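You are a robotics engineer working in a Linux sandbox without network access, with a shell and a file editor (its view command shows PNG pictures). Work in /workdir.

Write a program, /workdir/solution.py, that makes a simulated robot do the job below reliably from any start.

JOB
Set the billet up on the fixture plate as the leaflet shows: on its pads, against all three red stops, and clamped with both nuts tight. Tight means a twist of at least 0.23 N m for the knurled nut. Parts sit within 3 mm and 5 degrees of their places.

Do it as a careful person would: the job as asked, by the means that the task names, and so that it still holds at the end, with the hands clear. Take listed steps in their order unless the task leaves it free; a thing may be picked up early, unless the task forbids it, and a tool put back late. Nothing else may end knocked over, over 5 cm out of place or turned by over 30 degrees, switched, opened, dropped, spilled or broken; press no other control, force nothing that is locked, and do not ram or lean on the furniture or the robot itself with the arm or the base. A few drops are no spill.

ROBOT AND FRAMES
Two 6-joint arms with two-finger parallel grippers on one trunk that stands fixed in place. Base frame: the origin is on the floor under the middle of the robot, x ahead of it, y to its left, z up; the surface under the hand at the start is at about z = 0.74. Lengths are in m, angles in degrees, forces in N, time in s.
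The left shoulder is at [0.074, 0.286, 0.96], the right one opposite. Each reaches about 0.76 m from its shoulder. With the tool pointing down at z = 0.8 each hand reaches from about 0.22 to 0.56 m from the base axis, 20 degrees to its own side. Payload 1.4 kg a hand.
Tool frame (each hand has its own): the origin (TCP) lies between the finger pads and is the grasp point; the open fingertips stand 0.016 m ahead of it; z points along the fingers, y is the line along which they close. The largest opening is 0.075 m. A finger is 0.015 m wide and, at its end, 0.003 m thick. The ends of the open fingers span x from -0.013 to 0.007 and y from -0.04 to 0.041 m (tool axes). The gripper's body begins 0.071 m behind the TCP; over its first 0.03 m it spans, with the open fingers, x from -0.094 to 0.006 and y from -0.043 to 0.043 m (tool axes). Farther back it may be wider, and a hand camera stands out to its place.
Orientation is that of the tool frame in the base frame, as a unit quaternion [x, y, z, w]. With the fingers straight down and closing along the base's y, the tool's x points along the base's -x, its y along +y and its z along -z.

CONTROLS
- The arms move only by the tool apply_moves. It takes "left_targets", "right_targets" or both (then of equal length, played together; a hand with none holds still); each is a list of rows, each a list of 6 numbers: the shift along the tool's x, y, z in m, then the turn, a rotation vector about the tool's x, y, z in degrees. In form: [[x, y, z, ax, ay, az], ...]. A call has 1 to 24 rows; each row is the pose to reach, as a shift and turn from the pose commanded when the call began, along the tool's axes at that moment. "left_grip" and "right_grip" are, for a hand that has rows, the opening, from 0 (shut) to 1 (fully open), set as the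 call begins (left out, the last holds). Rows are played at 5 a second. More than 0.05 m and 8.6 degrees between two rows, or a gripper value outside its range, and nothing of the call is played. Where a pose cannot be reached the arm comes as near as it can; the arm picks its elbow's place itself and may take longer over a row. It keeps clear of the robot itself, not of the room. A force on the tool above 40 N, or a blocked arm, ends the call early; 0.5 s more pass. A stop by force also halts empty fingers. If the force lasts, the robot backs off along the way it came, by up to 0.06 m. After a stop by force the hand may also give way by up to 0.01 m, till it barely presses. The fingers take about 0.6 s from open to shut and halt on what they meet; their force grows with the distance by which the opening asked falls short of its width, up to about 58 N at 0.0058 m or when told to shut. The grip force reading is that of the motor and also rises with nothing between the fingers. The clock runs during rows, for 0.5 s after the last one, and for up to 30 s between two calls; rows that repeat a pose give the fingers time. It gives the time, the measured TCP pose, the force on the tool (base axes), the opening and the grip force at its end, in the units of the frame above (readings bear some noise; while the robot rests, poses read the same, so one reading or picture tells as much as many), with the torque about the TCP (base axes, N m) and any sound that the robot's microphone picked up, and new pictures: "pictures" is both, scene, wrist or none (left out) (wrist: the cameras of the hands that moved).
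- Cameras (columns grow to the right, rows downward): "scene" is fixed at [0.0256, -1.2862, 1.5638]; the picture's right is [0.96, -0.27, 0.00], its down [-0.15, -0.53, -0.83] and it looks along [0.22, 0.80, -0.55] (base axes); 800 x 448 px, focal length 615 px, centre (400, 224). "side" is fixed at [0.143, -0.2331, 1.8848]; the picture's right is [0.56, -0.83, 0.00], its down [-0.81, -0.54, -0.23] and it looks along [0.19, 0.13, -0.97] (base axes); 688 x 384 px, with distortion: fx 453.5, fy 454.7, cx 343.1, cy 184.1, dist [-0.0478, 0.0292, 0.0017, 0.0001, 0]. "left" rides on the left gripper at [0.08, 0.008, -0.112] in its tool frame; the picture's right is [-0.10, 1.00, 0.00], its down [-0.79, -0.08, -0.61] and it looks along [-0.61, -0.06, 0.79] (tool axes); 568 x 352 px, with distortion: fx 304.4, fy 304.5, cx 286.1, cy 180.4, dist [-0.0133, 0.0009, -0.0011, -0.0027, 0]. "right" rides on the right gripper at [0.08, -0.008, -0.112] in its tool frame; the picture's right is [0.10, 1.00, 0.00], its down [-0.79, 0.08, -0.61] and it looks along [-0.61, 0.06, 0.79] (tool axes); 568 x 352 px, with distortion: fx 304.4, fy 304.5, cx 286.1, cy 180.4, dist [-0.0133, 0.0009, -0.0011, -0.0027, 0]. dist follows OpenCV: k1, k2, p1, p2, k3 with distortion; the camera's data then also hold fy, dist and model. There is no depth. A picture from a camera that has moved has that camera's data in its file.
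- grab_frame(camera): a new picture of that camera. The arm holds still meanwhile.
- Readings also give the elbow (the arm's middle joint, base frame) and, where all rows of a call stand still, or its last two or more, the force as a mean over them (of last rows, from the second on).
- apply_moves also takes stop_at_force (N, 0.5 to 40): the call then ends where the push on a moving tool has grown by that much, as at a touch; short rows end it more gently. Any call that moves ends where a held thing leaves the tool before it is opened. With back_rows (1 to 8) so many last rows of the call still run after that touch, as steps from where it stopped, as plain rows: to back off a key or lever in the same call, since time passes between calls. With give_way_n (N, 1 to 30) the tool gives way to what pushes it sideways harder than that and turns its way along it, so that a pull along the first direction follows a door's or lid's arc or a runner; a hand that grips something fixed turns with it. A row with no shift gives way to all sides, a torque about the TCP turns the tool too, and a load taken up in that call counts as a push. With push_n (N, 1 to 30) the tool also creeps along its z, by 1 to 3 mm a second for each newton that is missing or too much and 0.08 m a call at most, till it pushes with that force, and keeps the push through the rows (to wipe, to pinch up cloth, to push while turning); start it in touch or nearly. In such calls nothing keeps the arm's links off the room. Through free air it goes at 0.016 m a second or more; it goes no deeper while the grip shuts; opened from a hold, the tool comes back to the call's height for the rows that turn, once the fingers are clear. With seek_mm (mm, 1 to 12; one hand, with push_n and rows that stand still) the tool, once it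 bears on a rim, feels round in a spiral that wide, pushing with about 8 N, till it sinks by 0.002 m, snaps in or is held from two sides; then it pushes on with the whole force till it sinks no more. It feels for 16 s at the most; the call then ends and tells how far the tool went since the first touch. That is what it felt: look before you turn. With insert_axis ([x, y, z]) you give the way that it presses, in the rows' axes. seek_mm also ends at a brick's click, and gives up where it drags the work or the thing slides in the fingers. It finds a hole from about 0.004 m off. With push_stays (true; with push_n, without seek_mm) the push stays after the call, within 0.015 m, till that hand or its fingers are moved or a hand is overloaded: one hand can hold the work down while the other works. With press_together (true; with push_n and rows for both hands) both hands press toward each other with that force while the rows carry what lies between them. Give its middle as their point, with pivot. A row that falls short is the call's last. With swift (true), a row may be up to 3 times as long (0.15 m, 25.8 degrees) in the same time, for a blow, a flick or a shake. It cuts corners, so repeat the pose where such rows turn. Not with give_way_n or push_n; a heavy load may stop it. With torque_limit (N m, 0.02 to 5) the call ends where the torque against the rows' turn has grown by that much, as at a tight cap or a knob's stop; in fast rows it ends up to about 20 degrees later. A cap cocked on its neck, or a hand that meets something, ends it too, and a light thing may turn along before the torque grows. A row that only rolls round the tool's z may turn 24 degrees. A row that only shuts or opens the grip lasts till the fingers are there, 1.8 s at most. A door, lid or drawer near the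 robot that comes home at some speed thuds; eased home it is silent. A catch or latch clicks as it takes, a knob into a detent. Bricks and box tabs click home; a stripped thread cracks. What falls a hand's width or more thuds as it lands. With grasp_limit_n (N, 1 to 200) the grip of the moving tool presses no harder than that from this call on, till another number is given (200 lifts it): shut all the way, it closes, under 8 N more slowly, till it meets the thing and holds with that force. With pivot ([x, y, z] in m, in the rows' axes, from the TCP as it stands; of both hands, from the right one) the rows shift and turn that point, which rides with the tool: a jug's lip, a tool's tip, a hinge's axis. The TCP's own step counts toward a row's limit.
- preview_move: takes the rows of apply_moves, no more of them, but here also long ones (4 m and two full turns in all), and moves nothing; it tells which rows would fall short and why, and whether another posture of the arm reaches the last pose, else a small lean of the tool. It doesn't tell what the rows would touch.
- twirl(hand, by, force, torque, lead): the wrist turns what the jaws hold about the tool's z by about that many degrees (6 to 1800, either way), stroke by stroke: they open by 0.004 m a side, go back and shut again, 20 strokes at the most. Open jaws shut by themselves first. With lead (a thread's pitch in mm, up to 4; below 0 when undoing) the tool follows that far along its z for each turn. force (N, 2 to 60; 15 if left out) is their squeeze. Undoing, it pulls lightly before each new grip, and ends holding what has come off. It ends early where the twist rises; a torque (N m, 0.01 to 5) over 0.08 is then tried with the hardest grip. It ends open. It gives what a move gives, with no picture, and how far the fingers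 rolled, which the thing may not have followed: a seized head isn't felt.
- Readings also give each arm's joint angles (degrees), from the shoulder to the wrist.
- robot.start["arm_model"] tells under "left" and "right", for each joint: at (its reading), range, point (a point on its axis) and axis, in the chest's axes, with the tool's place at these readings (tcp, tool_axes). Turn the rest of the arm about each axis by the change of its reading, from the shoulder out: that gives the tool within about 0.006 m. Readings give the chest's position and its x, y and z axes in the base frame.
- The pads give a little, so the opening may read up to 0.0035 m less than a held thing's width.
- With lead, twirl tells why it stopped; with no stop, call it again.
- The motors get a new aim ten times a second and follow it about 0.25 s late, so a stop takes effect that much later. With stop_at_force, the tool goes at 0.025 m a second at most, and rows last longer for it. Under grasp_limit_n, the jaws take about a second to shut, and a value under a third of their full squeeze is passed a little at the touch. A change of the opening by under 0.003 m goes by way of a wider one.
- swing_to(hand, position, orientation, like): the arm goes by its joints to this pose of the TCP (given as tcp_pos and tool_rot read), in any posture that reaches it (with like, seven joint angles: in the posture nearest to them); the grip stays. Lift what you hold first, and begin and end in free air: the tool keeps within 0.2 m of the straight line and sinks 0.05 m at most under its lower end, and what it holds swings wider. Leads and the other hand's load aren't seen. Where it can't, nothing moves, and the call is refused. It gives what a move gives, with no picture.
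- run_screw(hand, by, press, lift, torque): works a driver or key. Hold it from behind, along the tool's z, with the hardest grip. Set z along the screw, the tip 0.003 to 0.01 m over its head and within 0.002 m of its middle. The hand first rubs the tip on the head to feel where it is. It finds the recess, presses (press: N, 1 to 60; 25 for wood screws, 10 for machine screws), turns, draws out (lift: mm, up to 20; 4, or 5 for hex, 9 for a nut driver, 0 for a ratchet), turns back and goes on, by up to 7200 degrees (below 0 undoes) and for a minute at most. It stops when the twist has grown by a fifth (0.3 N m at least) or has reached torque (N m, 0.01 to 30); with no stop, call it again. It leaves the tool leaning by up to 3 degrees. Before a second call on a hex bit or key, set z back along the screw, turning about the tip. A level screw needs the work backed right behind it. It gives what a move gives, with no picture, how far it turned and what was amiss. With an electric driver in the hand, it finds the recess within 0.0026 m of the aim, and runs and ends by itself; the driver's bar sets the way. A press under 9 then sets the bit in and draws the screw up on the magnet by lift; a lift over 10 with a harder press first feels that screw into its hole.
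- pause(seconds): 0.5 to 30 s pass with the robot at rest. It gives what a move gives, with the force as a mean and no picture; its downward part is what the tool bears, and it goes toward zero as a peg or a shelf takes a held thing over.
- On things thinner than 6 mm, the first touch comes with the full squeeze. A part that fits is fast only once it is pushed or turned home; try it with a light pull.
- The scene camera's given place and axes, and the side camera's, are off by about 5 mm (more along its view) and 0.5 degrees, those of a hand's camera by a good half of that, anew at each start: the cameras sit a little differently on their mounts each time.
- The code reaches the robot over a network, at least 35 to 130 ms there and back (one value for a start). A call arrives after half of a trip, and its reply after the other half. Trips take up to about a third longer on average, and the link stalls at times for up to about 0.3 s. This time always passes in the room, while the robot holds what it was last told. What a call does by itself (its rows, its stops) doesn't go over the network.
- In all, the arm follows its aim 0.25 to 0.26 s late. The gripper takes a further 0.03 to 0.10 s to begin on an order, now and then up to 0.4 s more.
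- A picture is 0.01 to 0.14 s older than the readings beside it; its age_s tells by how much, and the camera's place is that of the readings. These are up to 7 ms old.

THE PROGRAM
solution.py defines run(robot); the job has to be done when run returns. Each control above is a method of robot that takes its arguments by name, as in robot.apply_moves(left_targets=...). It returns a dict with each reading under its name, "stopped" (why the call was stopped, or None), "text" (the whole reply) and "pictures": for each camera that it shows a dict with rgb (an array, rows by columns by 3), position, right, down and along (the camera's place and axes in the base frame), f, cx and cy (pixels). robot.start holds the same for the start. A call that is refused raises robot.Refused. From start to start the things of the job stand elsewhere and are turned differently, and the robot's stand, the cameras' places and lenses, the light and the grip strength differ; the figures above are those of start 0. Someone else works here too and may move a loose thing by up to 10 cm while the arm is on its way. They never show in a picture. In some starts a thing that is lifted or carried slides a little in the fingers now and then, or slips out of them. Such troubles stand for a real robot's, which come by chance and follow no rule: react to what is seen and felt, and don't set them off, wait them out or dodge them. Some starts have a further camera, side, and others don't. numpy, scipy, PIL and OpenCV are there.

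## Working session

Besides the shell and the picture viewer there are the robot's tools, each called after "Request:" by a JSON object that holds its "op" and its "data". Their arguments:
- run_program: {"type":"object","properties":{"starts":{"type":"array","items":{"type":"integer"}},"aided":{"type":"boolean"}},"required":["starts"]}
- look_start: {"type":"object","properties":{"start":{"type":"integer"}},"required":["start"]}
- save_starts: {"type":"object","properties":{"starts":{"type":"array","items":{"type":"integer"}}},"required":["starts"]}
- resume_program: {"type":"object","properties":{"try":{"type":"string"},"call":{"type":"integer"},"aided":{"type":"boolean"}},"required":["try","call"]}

Start 0 reads:
t: 0.0
left_tcp_pos: [0.2682, 0.0501, 0.9976]
left_tool_rot: [0.002, 1.0, -0.003, 0.0]
left_contact_force: [0.7, -0.2, 0.4]
left_ft_torque: [0.01, -0.03, 0.01]
left_opening: 0.075
left_grip_force: 0.1
left_joint angles: [44.6, 18.4, 0.0, 79.2, 82.2, 89.7, 44.4]
left_elbow: [0.1328, 0.2272, 1.211]
right_tcp_pos: [0.3108, -0.2984, 0.9969]
right_tool_rot: [-0.004, 1.0, 0.002, 0.002]
right_contact_force: [-0.9, 0.2, 0.2]
right_ft_torque: [0.0, -0.02, 0.01]
right_opening: 0.075
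right_grip_force: 0.1
right_joint angles: [0.3, 4.8, 0.0, 95.7, 79.3, 89.8, -0.1]
right_elbow: [0.1019, -0.3001, 1.223]
chest position: [0.0001, -0.0001, 0.9601]
chest axes: [[1.0, -0.0002, 0.0], [0.0002, 1.0, 0.0], [0.0, 0.0, 1.0]]
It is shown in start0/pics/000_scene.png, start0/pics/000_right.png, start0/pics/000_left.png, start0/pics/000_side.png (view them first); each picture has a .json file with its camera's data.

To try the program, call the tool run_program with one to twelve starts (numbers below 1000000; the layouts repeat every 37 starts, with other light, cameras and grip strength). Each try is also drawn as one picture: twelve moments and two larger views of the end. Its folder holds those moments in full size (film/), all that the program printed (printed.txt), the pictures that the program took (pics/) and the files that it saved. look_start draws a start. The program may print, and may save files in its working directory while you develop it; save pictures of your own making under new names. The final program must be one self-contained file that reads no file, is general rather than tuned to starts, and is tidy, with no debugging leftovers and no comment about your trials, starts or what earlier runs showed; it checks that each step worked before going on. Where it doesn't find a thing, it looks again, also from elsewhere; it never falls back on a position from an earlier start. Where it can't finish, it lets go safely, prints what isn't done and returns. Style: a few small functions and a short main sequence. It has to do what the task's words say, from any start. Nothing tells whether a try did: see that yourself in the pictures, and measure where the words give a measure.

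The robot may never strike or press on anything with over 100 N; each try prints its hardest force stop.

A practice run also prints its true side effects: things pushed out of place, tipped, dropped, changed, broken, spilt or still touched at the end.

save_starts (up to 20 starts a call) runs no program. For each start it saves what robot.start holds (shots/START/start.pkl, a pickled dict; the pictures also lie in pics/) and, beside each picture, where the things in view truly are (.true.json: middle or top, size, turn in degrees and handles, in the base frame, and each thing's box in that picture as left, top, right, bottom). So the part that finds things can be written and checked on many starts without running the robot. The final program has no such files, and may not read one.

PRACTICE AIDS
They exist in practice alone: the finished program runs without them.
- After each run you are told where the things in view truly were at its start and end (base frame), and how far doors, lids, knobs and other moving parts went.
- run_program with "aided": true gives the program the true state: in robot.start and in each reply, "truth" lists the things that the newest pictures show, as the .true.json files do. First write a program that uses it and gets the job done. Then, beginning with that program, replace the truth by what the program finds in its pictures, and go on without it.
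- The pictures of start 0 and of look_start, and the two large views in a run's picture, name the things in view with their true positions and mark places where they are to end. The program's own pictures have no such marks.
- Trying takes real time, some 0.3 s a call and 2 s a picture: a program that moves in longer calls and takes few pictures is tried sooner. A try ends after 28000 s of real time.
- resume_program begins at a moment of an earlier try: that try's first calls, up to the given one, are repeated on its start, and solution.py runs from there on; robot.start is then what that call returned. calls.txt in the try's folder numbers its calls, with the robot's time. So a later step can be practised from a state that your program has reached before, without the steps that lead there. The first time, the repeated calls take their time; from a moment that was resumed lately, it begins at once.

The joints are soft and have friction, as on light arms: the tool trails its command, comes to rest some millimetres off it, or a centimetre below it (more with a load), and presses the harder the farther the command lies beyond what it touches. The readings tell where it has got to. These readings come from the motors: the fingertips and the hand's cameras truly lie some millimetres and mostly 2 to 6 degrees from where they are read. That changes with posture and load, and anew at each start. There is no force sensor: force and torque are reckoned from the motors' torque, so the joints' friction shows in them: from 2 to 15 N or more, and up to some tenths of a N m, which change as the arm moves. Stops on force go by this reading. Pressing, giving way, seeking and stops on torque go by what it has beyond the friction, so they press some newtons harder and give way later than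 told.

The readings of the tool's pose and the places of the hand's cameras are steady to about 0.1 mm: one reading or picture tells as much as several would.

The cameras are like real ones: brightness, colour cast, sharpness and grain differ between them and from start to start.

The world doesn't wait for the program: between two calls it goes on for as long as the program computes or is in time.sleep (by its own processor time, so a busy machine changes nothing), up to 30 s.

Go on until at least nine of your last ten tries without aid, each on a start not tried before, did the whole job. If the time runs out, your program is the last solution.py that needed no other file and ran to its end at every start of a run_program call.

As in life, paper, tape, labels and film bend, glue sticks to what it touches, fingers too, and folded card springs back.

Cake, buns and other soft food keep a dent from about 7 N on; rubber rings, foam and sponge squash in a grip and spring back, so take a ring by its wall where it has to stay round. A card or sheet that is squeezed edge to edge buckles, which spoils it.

```bash
cd /workdir; ls -laR . | head -60; cat start0/pics/*.json; nproc; free -g; python3 -c "import cv2, scipy, numpy; print(cv2.__version__, scipy.__version__, numpy.__version__)"; python3 --version
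```

```text
.:
total 16
drwxr-xr-x  4 agent agent 4096 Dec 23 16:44 .
drwxr-xr-x 22 root  root  4096 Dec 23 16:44 ..
drwxr-xr-x  2 agent agent 4096 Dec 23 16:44 pics
drwxr-xr-x  3 agent agent 4096 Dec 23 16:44 start0

./pics:
total 8
drwxr-xr-x 2 agent agent 4096 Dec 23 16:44 .
drwxr-xr-x 4 agent agent 4096 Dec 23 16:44 ..

./start0:
total 12
drwxr-xr-x 3 agent agent 4096 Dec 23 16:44 .
drwxr-xr-x 4 agent agent 4096 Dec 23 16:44 ..
drwxr-xr-x 2 agent agent 4096 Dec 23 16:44 pics

./start0/pics:
total 1492
drwxr-xr-x 2 agent agent   4096 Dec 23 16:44 .
drwxr-xr-x 3 agent agent   4096 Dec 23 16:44 ..
-rw-r--r-- 1 agent agent    280 Jan  1  1970 000_left.json
-rw-r--r-- 1 agent agent 266252 Jan  1  1970 000_left.png
-rw-r--r-- 1 agent agent    278 Jan  1  1970 000_right.json
-rw-r--r-- 1 agent agent 304452 Jan  1  1970 000_right.png
-rw-r--r-- 1 agent agent    198 Jan  1  1970 000_scene.json
-rw-r--r-- 1 agent agent 524783 Jan  1  1970 000_scene.png
-rw-r--r-- 1 agent agent    273 Jan  1  1970 000_side.json
-rw-r--r-- 1 agent agent 395509 Jan  1  1970 000_side.png
{"position": [0.1883, 0.0593, 1.1088], "right": [0.1013, 0.9949, -0.0069], "down": [0.7871, -0.0759, 0.6122], "along": [0.6085, -0.0675, -0.7907], "f": 304.4, "cx": 286.1, "cy": 180.4, "fy": 304.5, "dist": [-0.0133, 0.0009, -0.0011, -0.0027, 0], "model": "radial", "age_s": 0.086}{"position": [0.2307, -0.3069, 1.1082], "right": [-0.1039, 0.9946, 0.0028], "down": [0.7843, 0.0802, 0.6152], "along": [0.6117, 0.066, -0.7884], "f": 304.4, "cx": 286.1, "cy": 180.4, "fy": 304.5, "dist": [-0.0133, 0.0009, -0.0011, -0.0027, 0], "model": "radial", "age_s": 0.073}{"position": [0.0256, -1.2862, 1.5638], "right": [0.9641, -0.2655, 0.0], "down": [-0.1473, -0.5349, -0.832], "along": [0.2209, 0.8021, -0.5548], "f": 615.4, "cx": 400.0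, "cy": 224.0, "age_s": 0.103}{"position": [0.143, -0.2331, 1.8848], "right": [0.5555, -0.8315, 0.0], "down": [-0.81, -0.5412, -0.2258], "along": [0.1877, 0.1254, -0.9742], "f": 453.5, "cx": 343.1, "cy": 184.1, "fy": 454.7, "dist": [-0.0478, 0.0292, 0.0017, 0.0001, 0], "model": "radial", "age_s": 0.09}2
               total        used        free      shared  buff/cache   available
Mem:               3           0           3           0           0           3
Swap:              0           0           0
4.12.0 1.16.1 2.3.5
Python 3.13.15
```

View /workdir/start0/pics/000_scene.png

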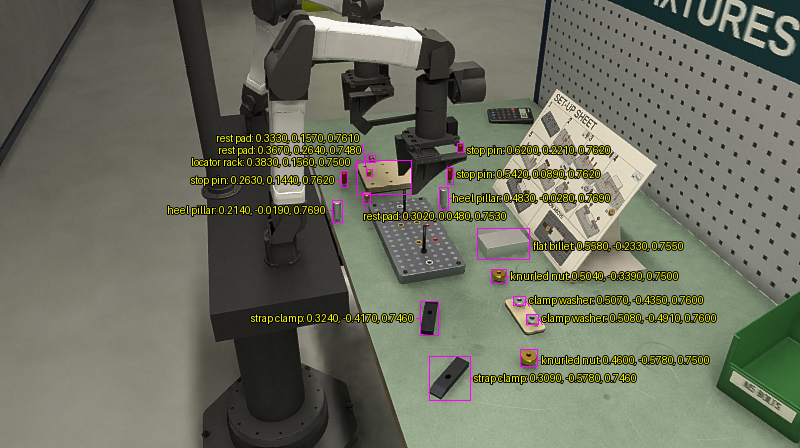

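View /workdir/start0/pics/000_right.png

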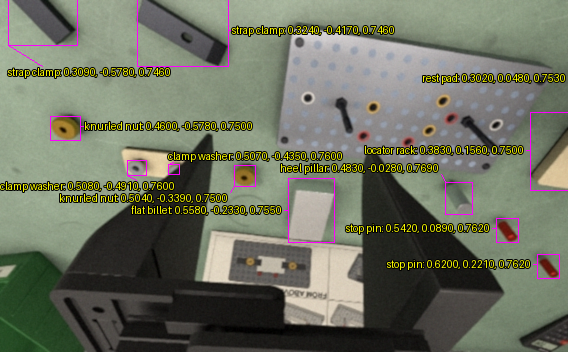

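View /workdir/start0/pics/000_left.png

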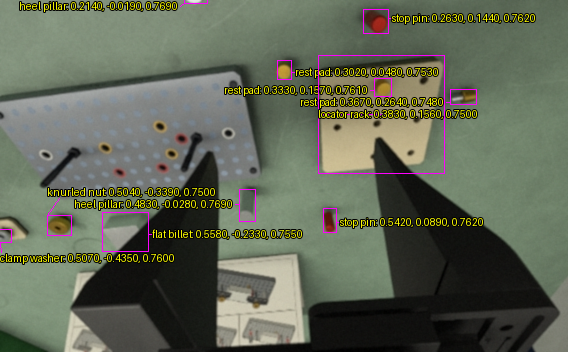

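View /workdir/start0/pics/000_side.png

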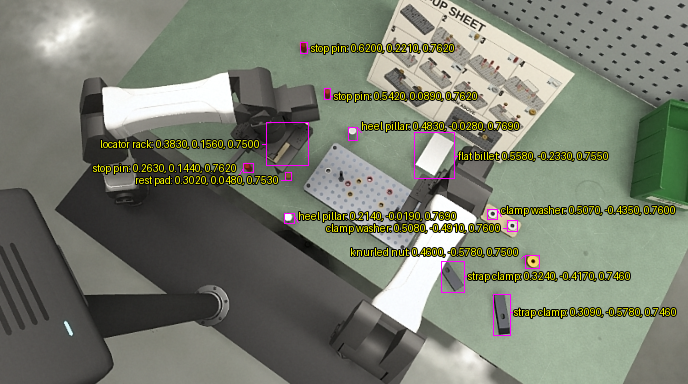

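Request:
{"op": "save_starts", "data": {"starts": [0,1,2,3,4,5,6,7,8,9,10,11,12,13,14,15,16,17,18,19]}}

```text
shots/0: start.pkl, pics/000_scene.true.json, pics/000_right.true.json, pics/000_left.true.json, pics/000_side.true.json
shots/1: start.pkl, pics/000_scene.true.json, pics/000_right.true.json, pics/000_left.true.json, pics/000_side.true.json
shots/2: start.pkl, pics/000_scene.true.json, pics/000_right.true.json, pics/000_left.true.json, pics/000_side.true.json
shots/3: start.pkl, pics/000_scene.true.json, pics/000_right.true.json, pics/000_left.true.json, pics/000_side.true.json
shots/4: start.pkl, pics/000_scene.true.json, pics/000_right.true.json, pics/000_left.true.json, pics/000_side.true.json
shots/5: start.pkl, pics/000_scene.true.json, pics/000_right.true.json, pics/000_left.true.json, pics/000_side.true.json
shots/6: start.pkl, pics/000_scene.true.json, pics/000_right.true.json, pics/000_left.true.json, pics/000_side.true.json
shots/7: start.pkl, pics/000_scene.true.json, pics/000_right.true.json, pics/000_left.true.json, pics/000_side.true.json
shots/8: start.pkl, pics/000_scene.true.json, pics/000_right.true.json, pics/000_left.true.json, pics/000_side.true.json
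shots/9: start.pkl, pics/000_scene.true.json, pics/000_right.true.json, pics/000_left.true.json, pics/000_side.true.json
shots/10: start.pkl, pics/000_scene.true.json, pics/000_right.true.json, pics/000_left.true.json, pics/000_side.true.json
shots/11: start.pkl, pics/000_scene.true.json, pics/000_right.true.json, pics/000_left.true.json, pics/000_side.true.json
shots/12: start.pkl, pics/000_scene.true.json, pics/000_right.true.json, pics/000_left.true.json, pics/000_side.true.json
shots/13: start.pkl, pics/000_scene.true.json, pics/000_right.true.json, pics/000_left.true.json, pics/000_side.true.json
shots/14: start.pkl, pics/000_scene.true.json, pics/000_right.true.json, pics/000_left.true.json, pics/000_side.true.json
shots/15: start.pkl, pics/000_scene.true.json, pics/000_right.true.json, pics/000_left.true.json, pics/000_side.true.json
shots/16: start.pkl, pics/000_scene.true.json, pics/000_right.true.json, pics/000_left.true.json, pics/000_side.true.json
shots/17: start.pkl, pics/000_scene.true.json, pics/000_right.true.json, pics/000_left.true.json, pics/000_side.true.json
shots/18: start.pkl, pics/000_scene.true.json, pics/000_right.true.json, pics/000_left.true.json, pics/000_side.true.json
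shots/19: start.pkl, pics/000_scene.true.json, pics/000_right.true.json, pics/000_left.true.json, pics/000_side.true.json
```

Request:
{"op": "look_start", "data": {"start": 1}}

```text
t: 0.0
left_tcp_pos: [0.2669, 0.0612, 0.9978]
left_tool_rot: [0.002, 1.0, -0.002, 0.003]
left_contact_force: [-0.3, -0.9, 0.4]
left_ft_torque: [0.0, 0.0, 0.0]
left_opening: 0.075
left_grip_force: 0.1
left_joint angles: [43.6, 16.2, 0.0, 81.9, 81.5, 90.1, 43.5]
left_elbow: [0.1281, 0.235, 1.2129]
right_tcp_pos: [0.2863, -0.1722, 0.9975]
right_tool_rot: [0.001, 1.0, 0.003, 0.001]
right_contact_force: [0.1, 0.4, 0.3]
right_ft_torque: [0.03, -0.01, -0.01]
right_opening: 0.075
right_grip_force: 0.0
right_joint angles: [25.2, 5.7, 0.0, 94.7, 79.4, 89.7, 25.2]
right_elbow: [0.102, -0.28, 1.223]
chest position: [0.0, 0.0, 0.9601]
chest axes: [[1.0, -0.0002, 0.0], [0.0002, 1.0, 0.0], [0.0, 0.0, 1.0]]
pictures: runs/002_start1/pics/000_scene.png, runs/002_start1/pics/000_right.png, runs/002_start1/pics/000_left.png, runs/002_start1/pics/000_side.png
```

```bash
cd /workdir; ls -R shots/0 runs; cat shots/0/pics/000_scene.true.json; echo; cat shots/0/pics/000_right.true.json; python3 -c "
import pickle
s=pickle.load(open('shots/0/start.pkl','rb'))
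for k,v in s.items():
    if k=='pictures':
        for c,p in v.items(): print(c,{a:(b if a!='rgb' else b.shape) for a,b in p.items()})
    else: print(k,':',v)
"
```

```text
runs:
002_start1

runs/002_start1:
pics

runs/002_start1/pics:
000_left.json
000_left.png
000_right.json
000_right.png
000_scene.json
000_scene.png
000_side.json
000_side.png

shots/0:
pics
start.pkl

shots/0/pics:
000_left.json
000_left.png
000_left.true.json
000_right.json
000_right.png
000_right.true.json
000_scene.json
000_scene.png
000_scene.true.json
000_side.json
000_side.png
000_side.true.json
{"time_s": 0.0, "things": [{"name": "rest pad", "centre": [0.367, 0.264, 0.748], "size": [0.016, 0.016, 0.027], "yaw": -175.0, "tilt": 90, "foot_top_z": [0.737, 0.759], "box": [368, 155, 375, 162]}, {"name": "rest pad", "centre": [0.333, 0.157, 0.761], "size": [0.016, 0.016, 0.027], "yaw": -91.0, "tilt": 0, "foot_top_z": [0.747, 0.774], "box": [366, 169, 372, 176]}, {"name": "rest pad", "centre": [0.302, 0.048, 0.753], "size": [0.016, 0.016, 0.027], "yaw": 120.0, "tilt": 0, "foot_top_z": [0.74, 0.767], "box": [363, 192, 370, 203]}, {"name": "stop pin", "centre": [0.263, 0.144, 0.762], "size": [0.016, 0.016, 0.045], "yaw": -88.0, "tilt": 0, "foot_top_z": [0.74, 0.785], "box": [341, 171, 347, 187]}, {"name": "stop pin", "centre": [0.542, 0.089, 0.762], "size": [0.016, 0.016, 0.045], "yaw": 56.0, "tilt": 0, "foot_top_z": [0.74, 0.785], "box": [447, 167, 453, 184]}, {"name": "stop pin", "centre": [0.62, 0.221, 0.762], "size": [0.016, 0.016, 0.045], "yaw": -27.0, "tilt": 0, "foot_top_z": [0.74, 0.785], "box": [457, 143, 463, 152]}, {"name": "heel pillar", "centre": [0.483, -0.028, 0.769], "size": [0.02, 0.02, 0.057], "yaw": -129.0, "tilt": 0, "foot_top_z": [0.74, 0.797], "box": [439, 187, 448, 209]}, {"name":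 "heel pillar", "centre": [0.214, -0.019, 0.769], "size": [0.02, 0.02, 0.057], "yaw": 44.0, "tilt": 0, "foot_top_z": [0.74, 0.797], "box": [332, 200, 342, 222]}, {"name": "flat billet", "centre": [0.558, -0.233, 0.755], "size": [0.104, 0.056, 0.03], "yaw": 1.0, "tilt": 0, "foot_top_z": [0.74, 0.77], "box": [477, 228, 529, 259]}, {"name": "strap clamp", "centre": [0.324, -0.417, 0.746], "size": [0.094, 0.026, 0.012], "yaw": -114.0, "tilt": 0, "foot_top_z": [0.74, 0.752], "box": [420, 301, 438, 335]}, {"name": "clamp washer", "centre": [0.507, -0.435, 0.76], "size": [0.024, 0.023, 0.005], "yaw": -89.0, "tilt": 0, "foot_top_z": [0.758, 0.763], "box": [513, 296, 525, 305]}, {"name": "strap clamp", "centre": [0.309, -0.578, 0.746], "size": [0.094, 0.026, 0.012], "yaw": 39.0, "tilt": 0, "foot_top_z": [0.74, 0.752], "box": [429, 356, 470, 400]}, {"name": "clamp washer", "centre": [0.508, -0.491, 0.76], "size": [0.024, 0.023, 0.005], "yaw": -89.0, "tilt": 0, "foot_top_z": [0.758, 0.763], "box": [526, 314, 538, 324]}, {"name": "knurled nut", "centre": [0.504, -0.339, 0.75], "size": [0.03, 0.029, 0.02], "yaw": -50.0, "tilt": 0, "foot_top_z": [0.74, 0.76], "box": [491, 269, 506, 283]}, {"name": "knurled nut", "centre": [0.46, -0.578, 0.75], "size": [0.03, 0.029, 0.02], "yaw": 76.0, "tilt": 0, "foot_top_z": [0.74, 0.76], "box": [520, 349, 537, 366]}, {"name": "locator rack", "centre": [0.383, 0.156, 0.75], "size": [0.14, 0.14, 0.02], "yaw": -91.0, "tilt": 0, "foot_top_z": [0.74, 0.76], "box": [357, 160, 411, 194]}]}
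{"time_s": 0.0, "things": [{"name": "rest pad", "centre": [0.367, 0.264, 0.748], "size": [0.016, 0.016, 0.027], "yaw": -175.0, "tilt": 90, "foot_top_z": [0.737, 0.759]}, {"name": "rest pad", "centre": [0.333, 0.157, 0.761], "size": [0.016, 0.016, 0.027], "yaw": -91.0, "tilt": 0, "foot_top_z": [0.747, 0.774]}, {"name": "rest pad", "centre": [0.302, 0.048, 0.753], "size": [0.016, 0.016, 0.027], "yaw": 120.0, "tilt": 0, "foot_top_z": [0.74, 0.767], "box": [572, 71, 579, 85]}, {"name": "stop pin", "centre": [0.263, 0.144, 0.762], "size": [0.016, 0.016, 0.045], "yaw": -88.0, "tilt": 0, "foot_top_z": [0.74, 0.785]}, {"name": "stop pin", "centre": [0.542, 0.089, 0.762], "size": [0.016, 0.016, 0.045], "yaw": 56.0, "tilt": 0, "foot_top_z": [0.74, 0.785], "box": [496, 218, 518, 242]}, {"name": "stop pin", "centre": [0.62, 0.221, 0.762], "size": [0.016, 0.016, 0.045], "yaw": -27.0, "tilt": 0, "foot_top_z": [0.74, 0.785], "box": [537, 254, 559, 278]}, {"name": "heel pillar", "centre": [0.483, -0.028, 0.769], "size": [0.02, 0.02, 0.057], "yaw": -129.0, "tilt": 0, "foot_top_z": [0.74, 0.797], "box": [445, 182, 472, 214]}, {"name": "heel pillar", "centre": [0.214, -0.019, 0.769], "size": [0.02, 0.02, 0.057], "yaw": 44.0, "tilt": 0, "foot_top_z": [0.74, 0.797]}, {"name": "flat billet", "centre": [0.558, -0.233, 0.755], "size": [0.104, 0.056, 0.03], "yaw": 1.0, "tilt": 0, "foot_top_z": [0.74, 0.77], "box": [288, 178, 334, 242]}, {"name": "strap clamp", "centre": [0.324, -0.417, 0.746], "size": [0.094, 0.026, 0.012], "yaw": -114.0, "tilt": 0, "foot_top_z": [0.74, 0.752], "box": [137, -4, 228, 66]}, {"name": "clamp washer", "centre": [0.507, -0.435, 0.76], "size": [0.024, 0.023, 0.005], "yaw": -89.0, "tilt": 0, "foot_top_z": [0.758, 0.763], "box": [168, 164, 179, 174]}, {"name": "strap clamp",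 "centre": [0.309, -0.578, 0.746], "size": [0.094, 0.026, 0.012], "yaw": 39.0, "tilt": 0, "foot_top_z": [0.74, 0.752], "box": [8, -4, 77, 45]}, {"name": "clamp washer", "centre": [0.508, -0.491, 0.76], "size": [0.024, 0.023, 0.005], "yaw": -89.0, "tilt": 0, "foot_top_z": [0.758, 0.763], "box": [127, 160, 146, 175]}, {"name": "knurled nut", "centre": [0.504, -0.339, 0.75], "size": [0.03, 0.029, 0.02], "yaw": -50.0, "tilt": 0, "foot_top_z": [0.74, 0.76], "box": [234, 165, 255, 186]}, {"name": "knurled nut", "centre": [0.46, -0.578, 0.75], "size": [0.03, 0.029, 0.02], "yaw": 76.0, "tilt": 0, "foot_top_z": [0.74, 0.76], "box": [50, 116, 80, 140]}, {"name": "locator rack", "centre": [0.383, 0.156, 0.75], "size": [0.14, 0.14, 0.02], "yaw": -91.0, "tilt": 0, "foot_top_z": [0.74, 0.76], "box": [530, 112, 579, 190]}]}stopped : None
text : t: 0.0
left_tcp_pos: [0.2682, 0.0501, 0.9976]
left_tool_rot: [0.002, 1.0, -0.003, 0.0]
left_contact_force: [0.7, -0.2, 0.4]
left_ft_torque: [0.01, -0.03, 0.01]
left_opening: 0.075
left_grip_force: 0.1
left_joint angles: [44.6, 18.4, 0.0, 79.2, 82.2, 89.7, 44.4]
left_elbow: [0.1328, 0.2272, 1.211]
right_tcp_pos: [0.3108, -0.2984, 0.9969]
right_tool_rot: [-0.004, 1.0, 0.002, 0.002]
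right_contact_force: [-0.9, 0.2, 0.2]
right_ft_torque: [0.0, -0.02, 0.01]
right_opening: 0.075
right_grip_force: 0.1
right_joint angles: [0.3, 4.8, 0.0, 95.7, 79.3, 89.8, -0.1]
right_elbow: [0.1019, -0.3001, 1.223]
chest position: [0.0001, -0.0001, 0.9601]
chest axes: [[1.0, -0.0002, 0.0], [0.0002, 1.0, 0.0], [0.0, 0.0, 1.0]]
t : 0.0
left_tcp_pos : [0.2682, 0.0501, 0.9976]
left_tool_rot : [0.002, 1.0, -0.003, 0.0]
left_contact_force : [0.7, -0.2, 0.4]
left_ft_torque : [0.01, -0.03, 0.01]
left_opening : 0.075
left_grip_force : 0.1
left_joint angles : [44.6, 18.4, 0.0, 79.2, 82.2, 89.7, 44.4]
left_elbow : [0.1328, 0.2272, 1.211]
right_tcp_pos : [0.3108, -0.2984, 0.9969]
right_tool_rot : [-0.004, 1.0, 0.002, 0.002]
right_contact_force : [-0.9, 0.2, 0.2]
right_ft_torque : [0.0, -0.02, 0.01]
right_opening : 0.075
right_grip_force : 0.1
right_joint angles : [0.3, 4.8, 0.0, 95.7, 79.3, 89.8, -0.1]
right_elbow : [0.1019, -0.3001, 1.223]
chest position : [0.0001, -0.0001, 0.9601]
chest axes : [[1.0, -0.0002, 0.0], [0.0002, 1.0, 0.0], [0.0, 0.0, 1.0]]
scene {'position': array([ 0.0256, -1.2862,  1.5638]), 'right': array([ 0.9641, -0.2655,  0.    ]), 'down': array([-0.1473, -0.5349, -0.832 ]), 'along': array([ 0.2209,  0.8021, -0.5548]), 'f': 615.4, 'cx': 400.0, 'cy': 224.0, 'age_s': 0.103, 'rgb': (448, 800, 3)}
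right {'position': array([ 0.2307, -0.3069,  1.1082]), 'right': array([-0.1039,  0.9946,  0.0028]), 'down': array([0.7843, 0.0802, 0.6152]), 'along': array([ 0.6117,  0.066 , -0.7884]), 'f': 304.4, 'cx': 286.1, 'cy': 180.4, 'fy': 304.5, 'dist': array([-0.0133,  0.0009, -0.0011, -0.0027,  0.    ]), 'model': 'radial', 'age_s': 0.073, 'rgb': (352, 568, 3)}
left {'position': array([0.1883, 0.0593, 1.1088]), 'right': array([ 0.1013,  0.9949, -0.0069]), 'down': array([ 0.7871, -0.0759,  0.6122]), 'along': array([ 0.6085, -0.0675, -0.7907]), 'f': 304.4, 'cx': 286.1, 'cy': 180.4, 'fy': 304.5, 'dist': array([-0.0133,  0.0009, -0.0011, -0.0027,  0.    ]), 'model': 'radial', 'age_s': 0.086, 'rgb': (352, 568, 3)}
side {'position': array([ 0.143 , -0.2331,  1.8848]), 'right': array([ 0.5555, -0.8315,  0.    ]), 'down': array([-0.81  , -0.5412, -0.2258]), 'along': array([ 0.1877,  0.1254, -0.9742]), 'f': 453.5, 'cx': 343.1, 'cy': 184.1, 'fy': 454.7, 'dist': array([-0.0478,  0.0292,  0.0017,  0.0001,  0.    ]), 'model': 'radial', 'age_s': 0.09, 'rgb': (384, 688, 3)}
arm_model : {'left': {'at': [44.62, 18.36, 0.0, 79.16, 82.19, 89.7, 44.44], 'range': [[-148.0, 173.0], [-88.0, 118.0], [0.0, 0.0], [2.0, 175.0], [-88.0, 88.0], [2.0, 178.0], [-118.0, 118.0]], 'point': [[0.06, 0.3, -0.0409], [0.0742, 0.2859, 0.0], [0.0742, 0.2859, 0.0], [0.1334, 0.2275, 0.2506], [0.3119, 0.0514, 0.278], [0.3403, 0.0234, 0.2042], [0.3122, 0.0509, 0.1687]], 'axis': [[0.0, 0.0, -1.0], [0.7024, 0.7118, 0.0], [0.0, 0.0, 0.0], [0.7024, 0.7118, 0.0], [0.7024, 0.7118, 0.0], [0.7118, -0.7024, 0.0051], [0.0001, 0.0073, 1.0]], 'slides': [False, False, False, False, False, False, False], 'tcp': [0.2681, 0.0501, 0.0377], 'tool_axes': [[-1.0, 0.0032, 0.0001], [0.0032, 1.0, -0.0073], [-0.0001, -0.0073, -1.0]]}, 'right': {'at':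 [0.27, 4.81, 0.0, 95.68, 79.28, 89.84, -0.13], 'range': [[-148.0, 173.0], [-88.0, 118.0], [0.0, 0.0], [2.0, 175.0], [-88.0, 88.0], [2.0, 178.0], [-118.0, 118.0]], 'point': [[0.06, -0.3, -0.0409], [0.08, -0.2999, 0.0], [0.08, -0.2999, 0.0], [0.1022, -0.2998, 0.2631], [0.354, -0.2986, 0.2774], [0.3938, -0.2985, 0.2036], [0.3544, -0.2985, 0.1681]], 'axis': [[0.0, 0.0, 1.0], [-0.0046, 1.0, 0.0], [0.0, 0.0, 0.0], [-0.0046, 1.0, 0.0], [-0.0046, 1.0, 0.0], [-1.0, -0.0046, -0.0039], [0.0039, 0.0029, -1.0]], 'slides': [False, False, False, False, False, False, False], 'tcp': [0.3109, -0.2985, 0.037], 'tool_axes': [[-1.0, -0.0069, -0.0039], [-0.0069, 1.0, 0.0028], [0.0039, 0.0029, -1.0]]}}
```

View /workdir/runs/002_start1/pics/000_scene.png

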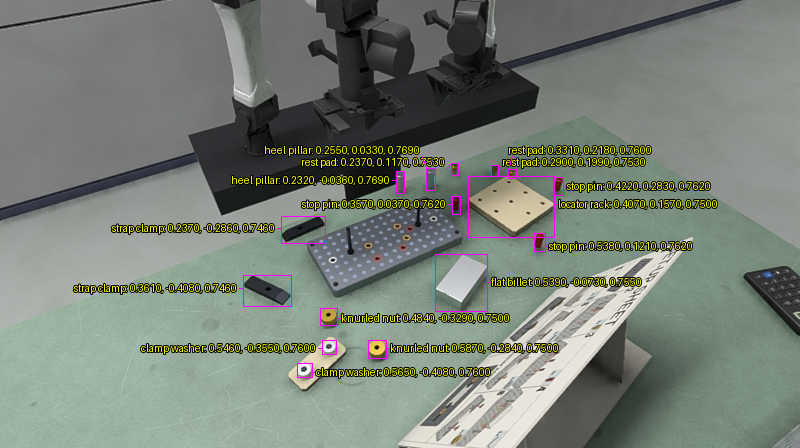

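View /workdir/runs/002_start1/pics/000_side.png

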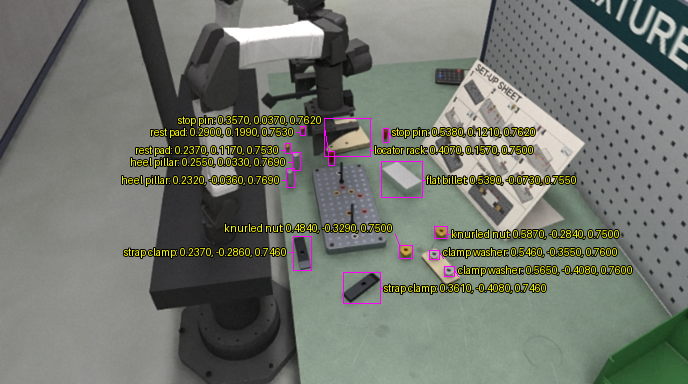

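Request:
{"op": "save_starts", "data": {"starts": [20,21,22,23,24,25,26,27,28,29,30,31,32,33,34,35,36]}}

```text
shots/20: start.pkl, pics/000_scene.true.json, pics/000_right.true.json, pics/000_left.true.json, pics/000_side.true.json
shots/21: start.pkl, pics/000_scene.true.json, pics/000_right.true.json, pics/000_left.true.json, pics/000_side.true.json
shots/22: start.pkl, pics/000_scene.true.json, pics/000_right.true.json, pics/000_left.true.json, pics/000_side.true.json
shots/23: start.pkl, pics/000_scene.true.json, pics/000_right.true.json, pics/000_left.true.json, pics/000_side.true.json
shots/24: start.pkl, pics/000_scene.true.json, pics/000_right.true.json, pics/000_left.true.json, pics/000_side.true.json
shots/25: start.pkl, pics/000_scene.true.json, pics/000_right.true.json, pics/000_left.true.json, pics/000_side.true.json
shots/26: start.pkl, pics/000_scene.true.json, pics/000_right.true.json, pics/000_left.true.json, pics/000_side.true.json
shots/27: start.pkl, pics/000_scene.true.json, pics/000_right.true.json, pics/000_left.true.json, pics/000_side.true.json
shots/28: start.pkl, pics/000_scene.true.json, pics/000_right.true.json, pics/000_left.true.json, pics/000_side.true.json
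shots/29: start.pkl, pics/000_scene.true.json, pics/000_right.true.json, pics/000_left.true.json, pics/000_side.true.json
shots/30: start.pkl, pics/000_scene.true.json, pics/000_right.true.json, pics/000_left.true.json, pics/000_side.true.json
shots/31: start.pkl, pics/000_scene.true.json, pics/000_right.true.json, pics/000_left.true.json, pics/000_side.true.json
shots/32: start.pkl, pics/000_scene.true.json, pics/000_right.true.json, pics/000_left.true.json, pics/000_side.true.json
shots/33: start.pkl, pics/000_scene.true.json, pics/000_right.true.json, pics/000_left.true.json, pics/000_side.true.json
shots/34: start.pkl, pics/000_scene.true.json, pics/000_right.true.json, pics/000_left.true.json, pics/000_side.true.json
shots/35: start.pkl, pics/000_scene.true.json, pics/000_right.true.json, pics/000_left.true.json, pics/000_side.true.json
shots/36: start.pkl, pics/000_scene.true.json, pics/000_right.true.json, pics/000_left.true.json, pics/000_side.true.json
```

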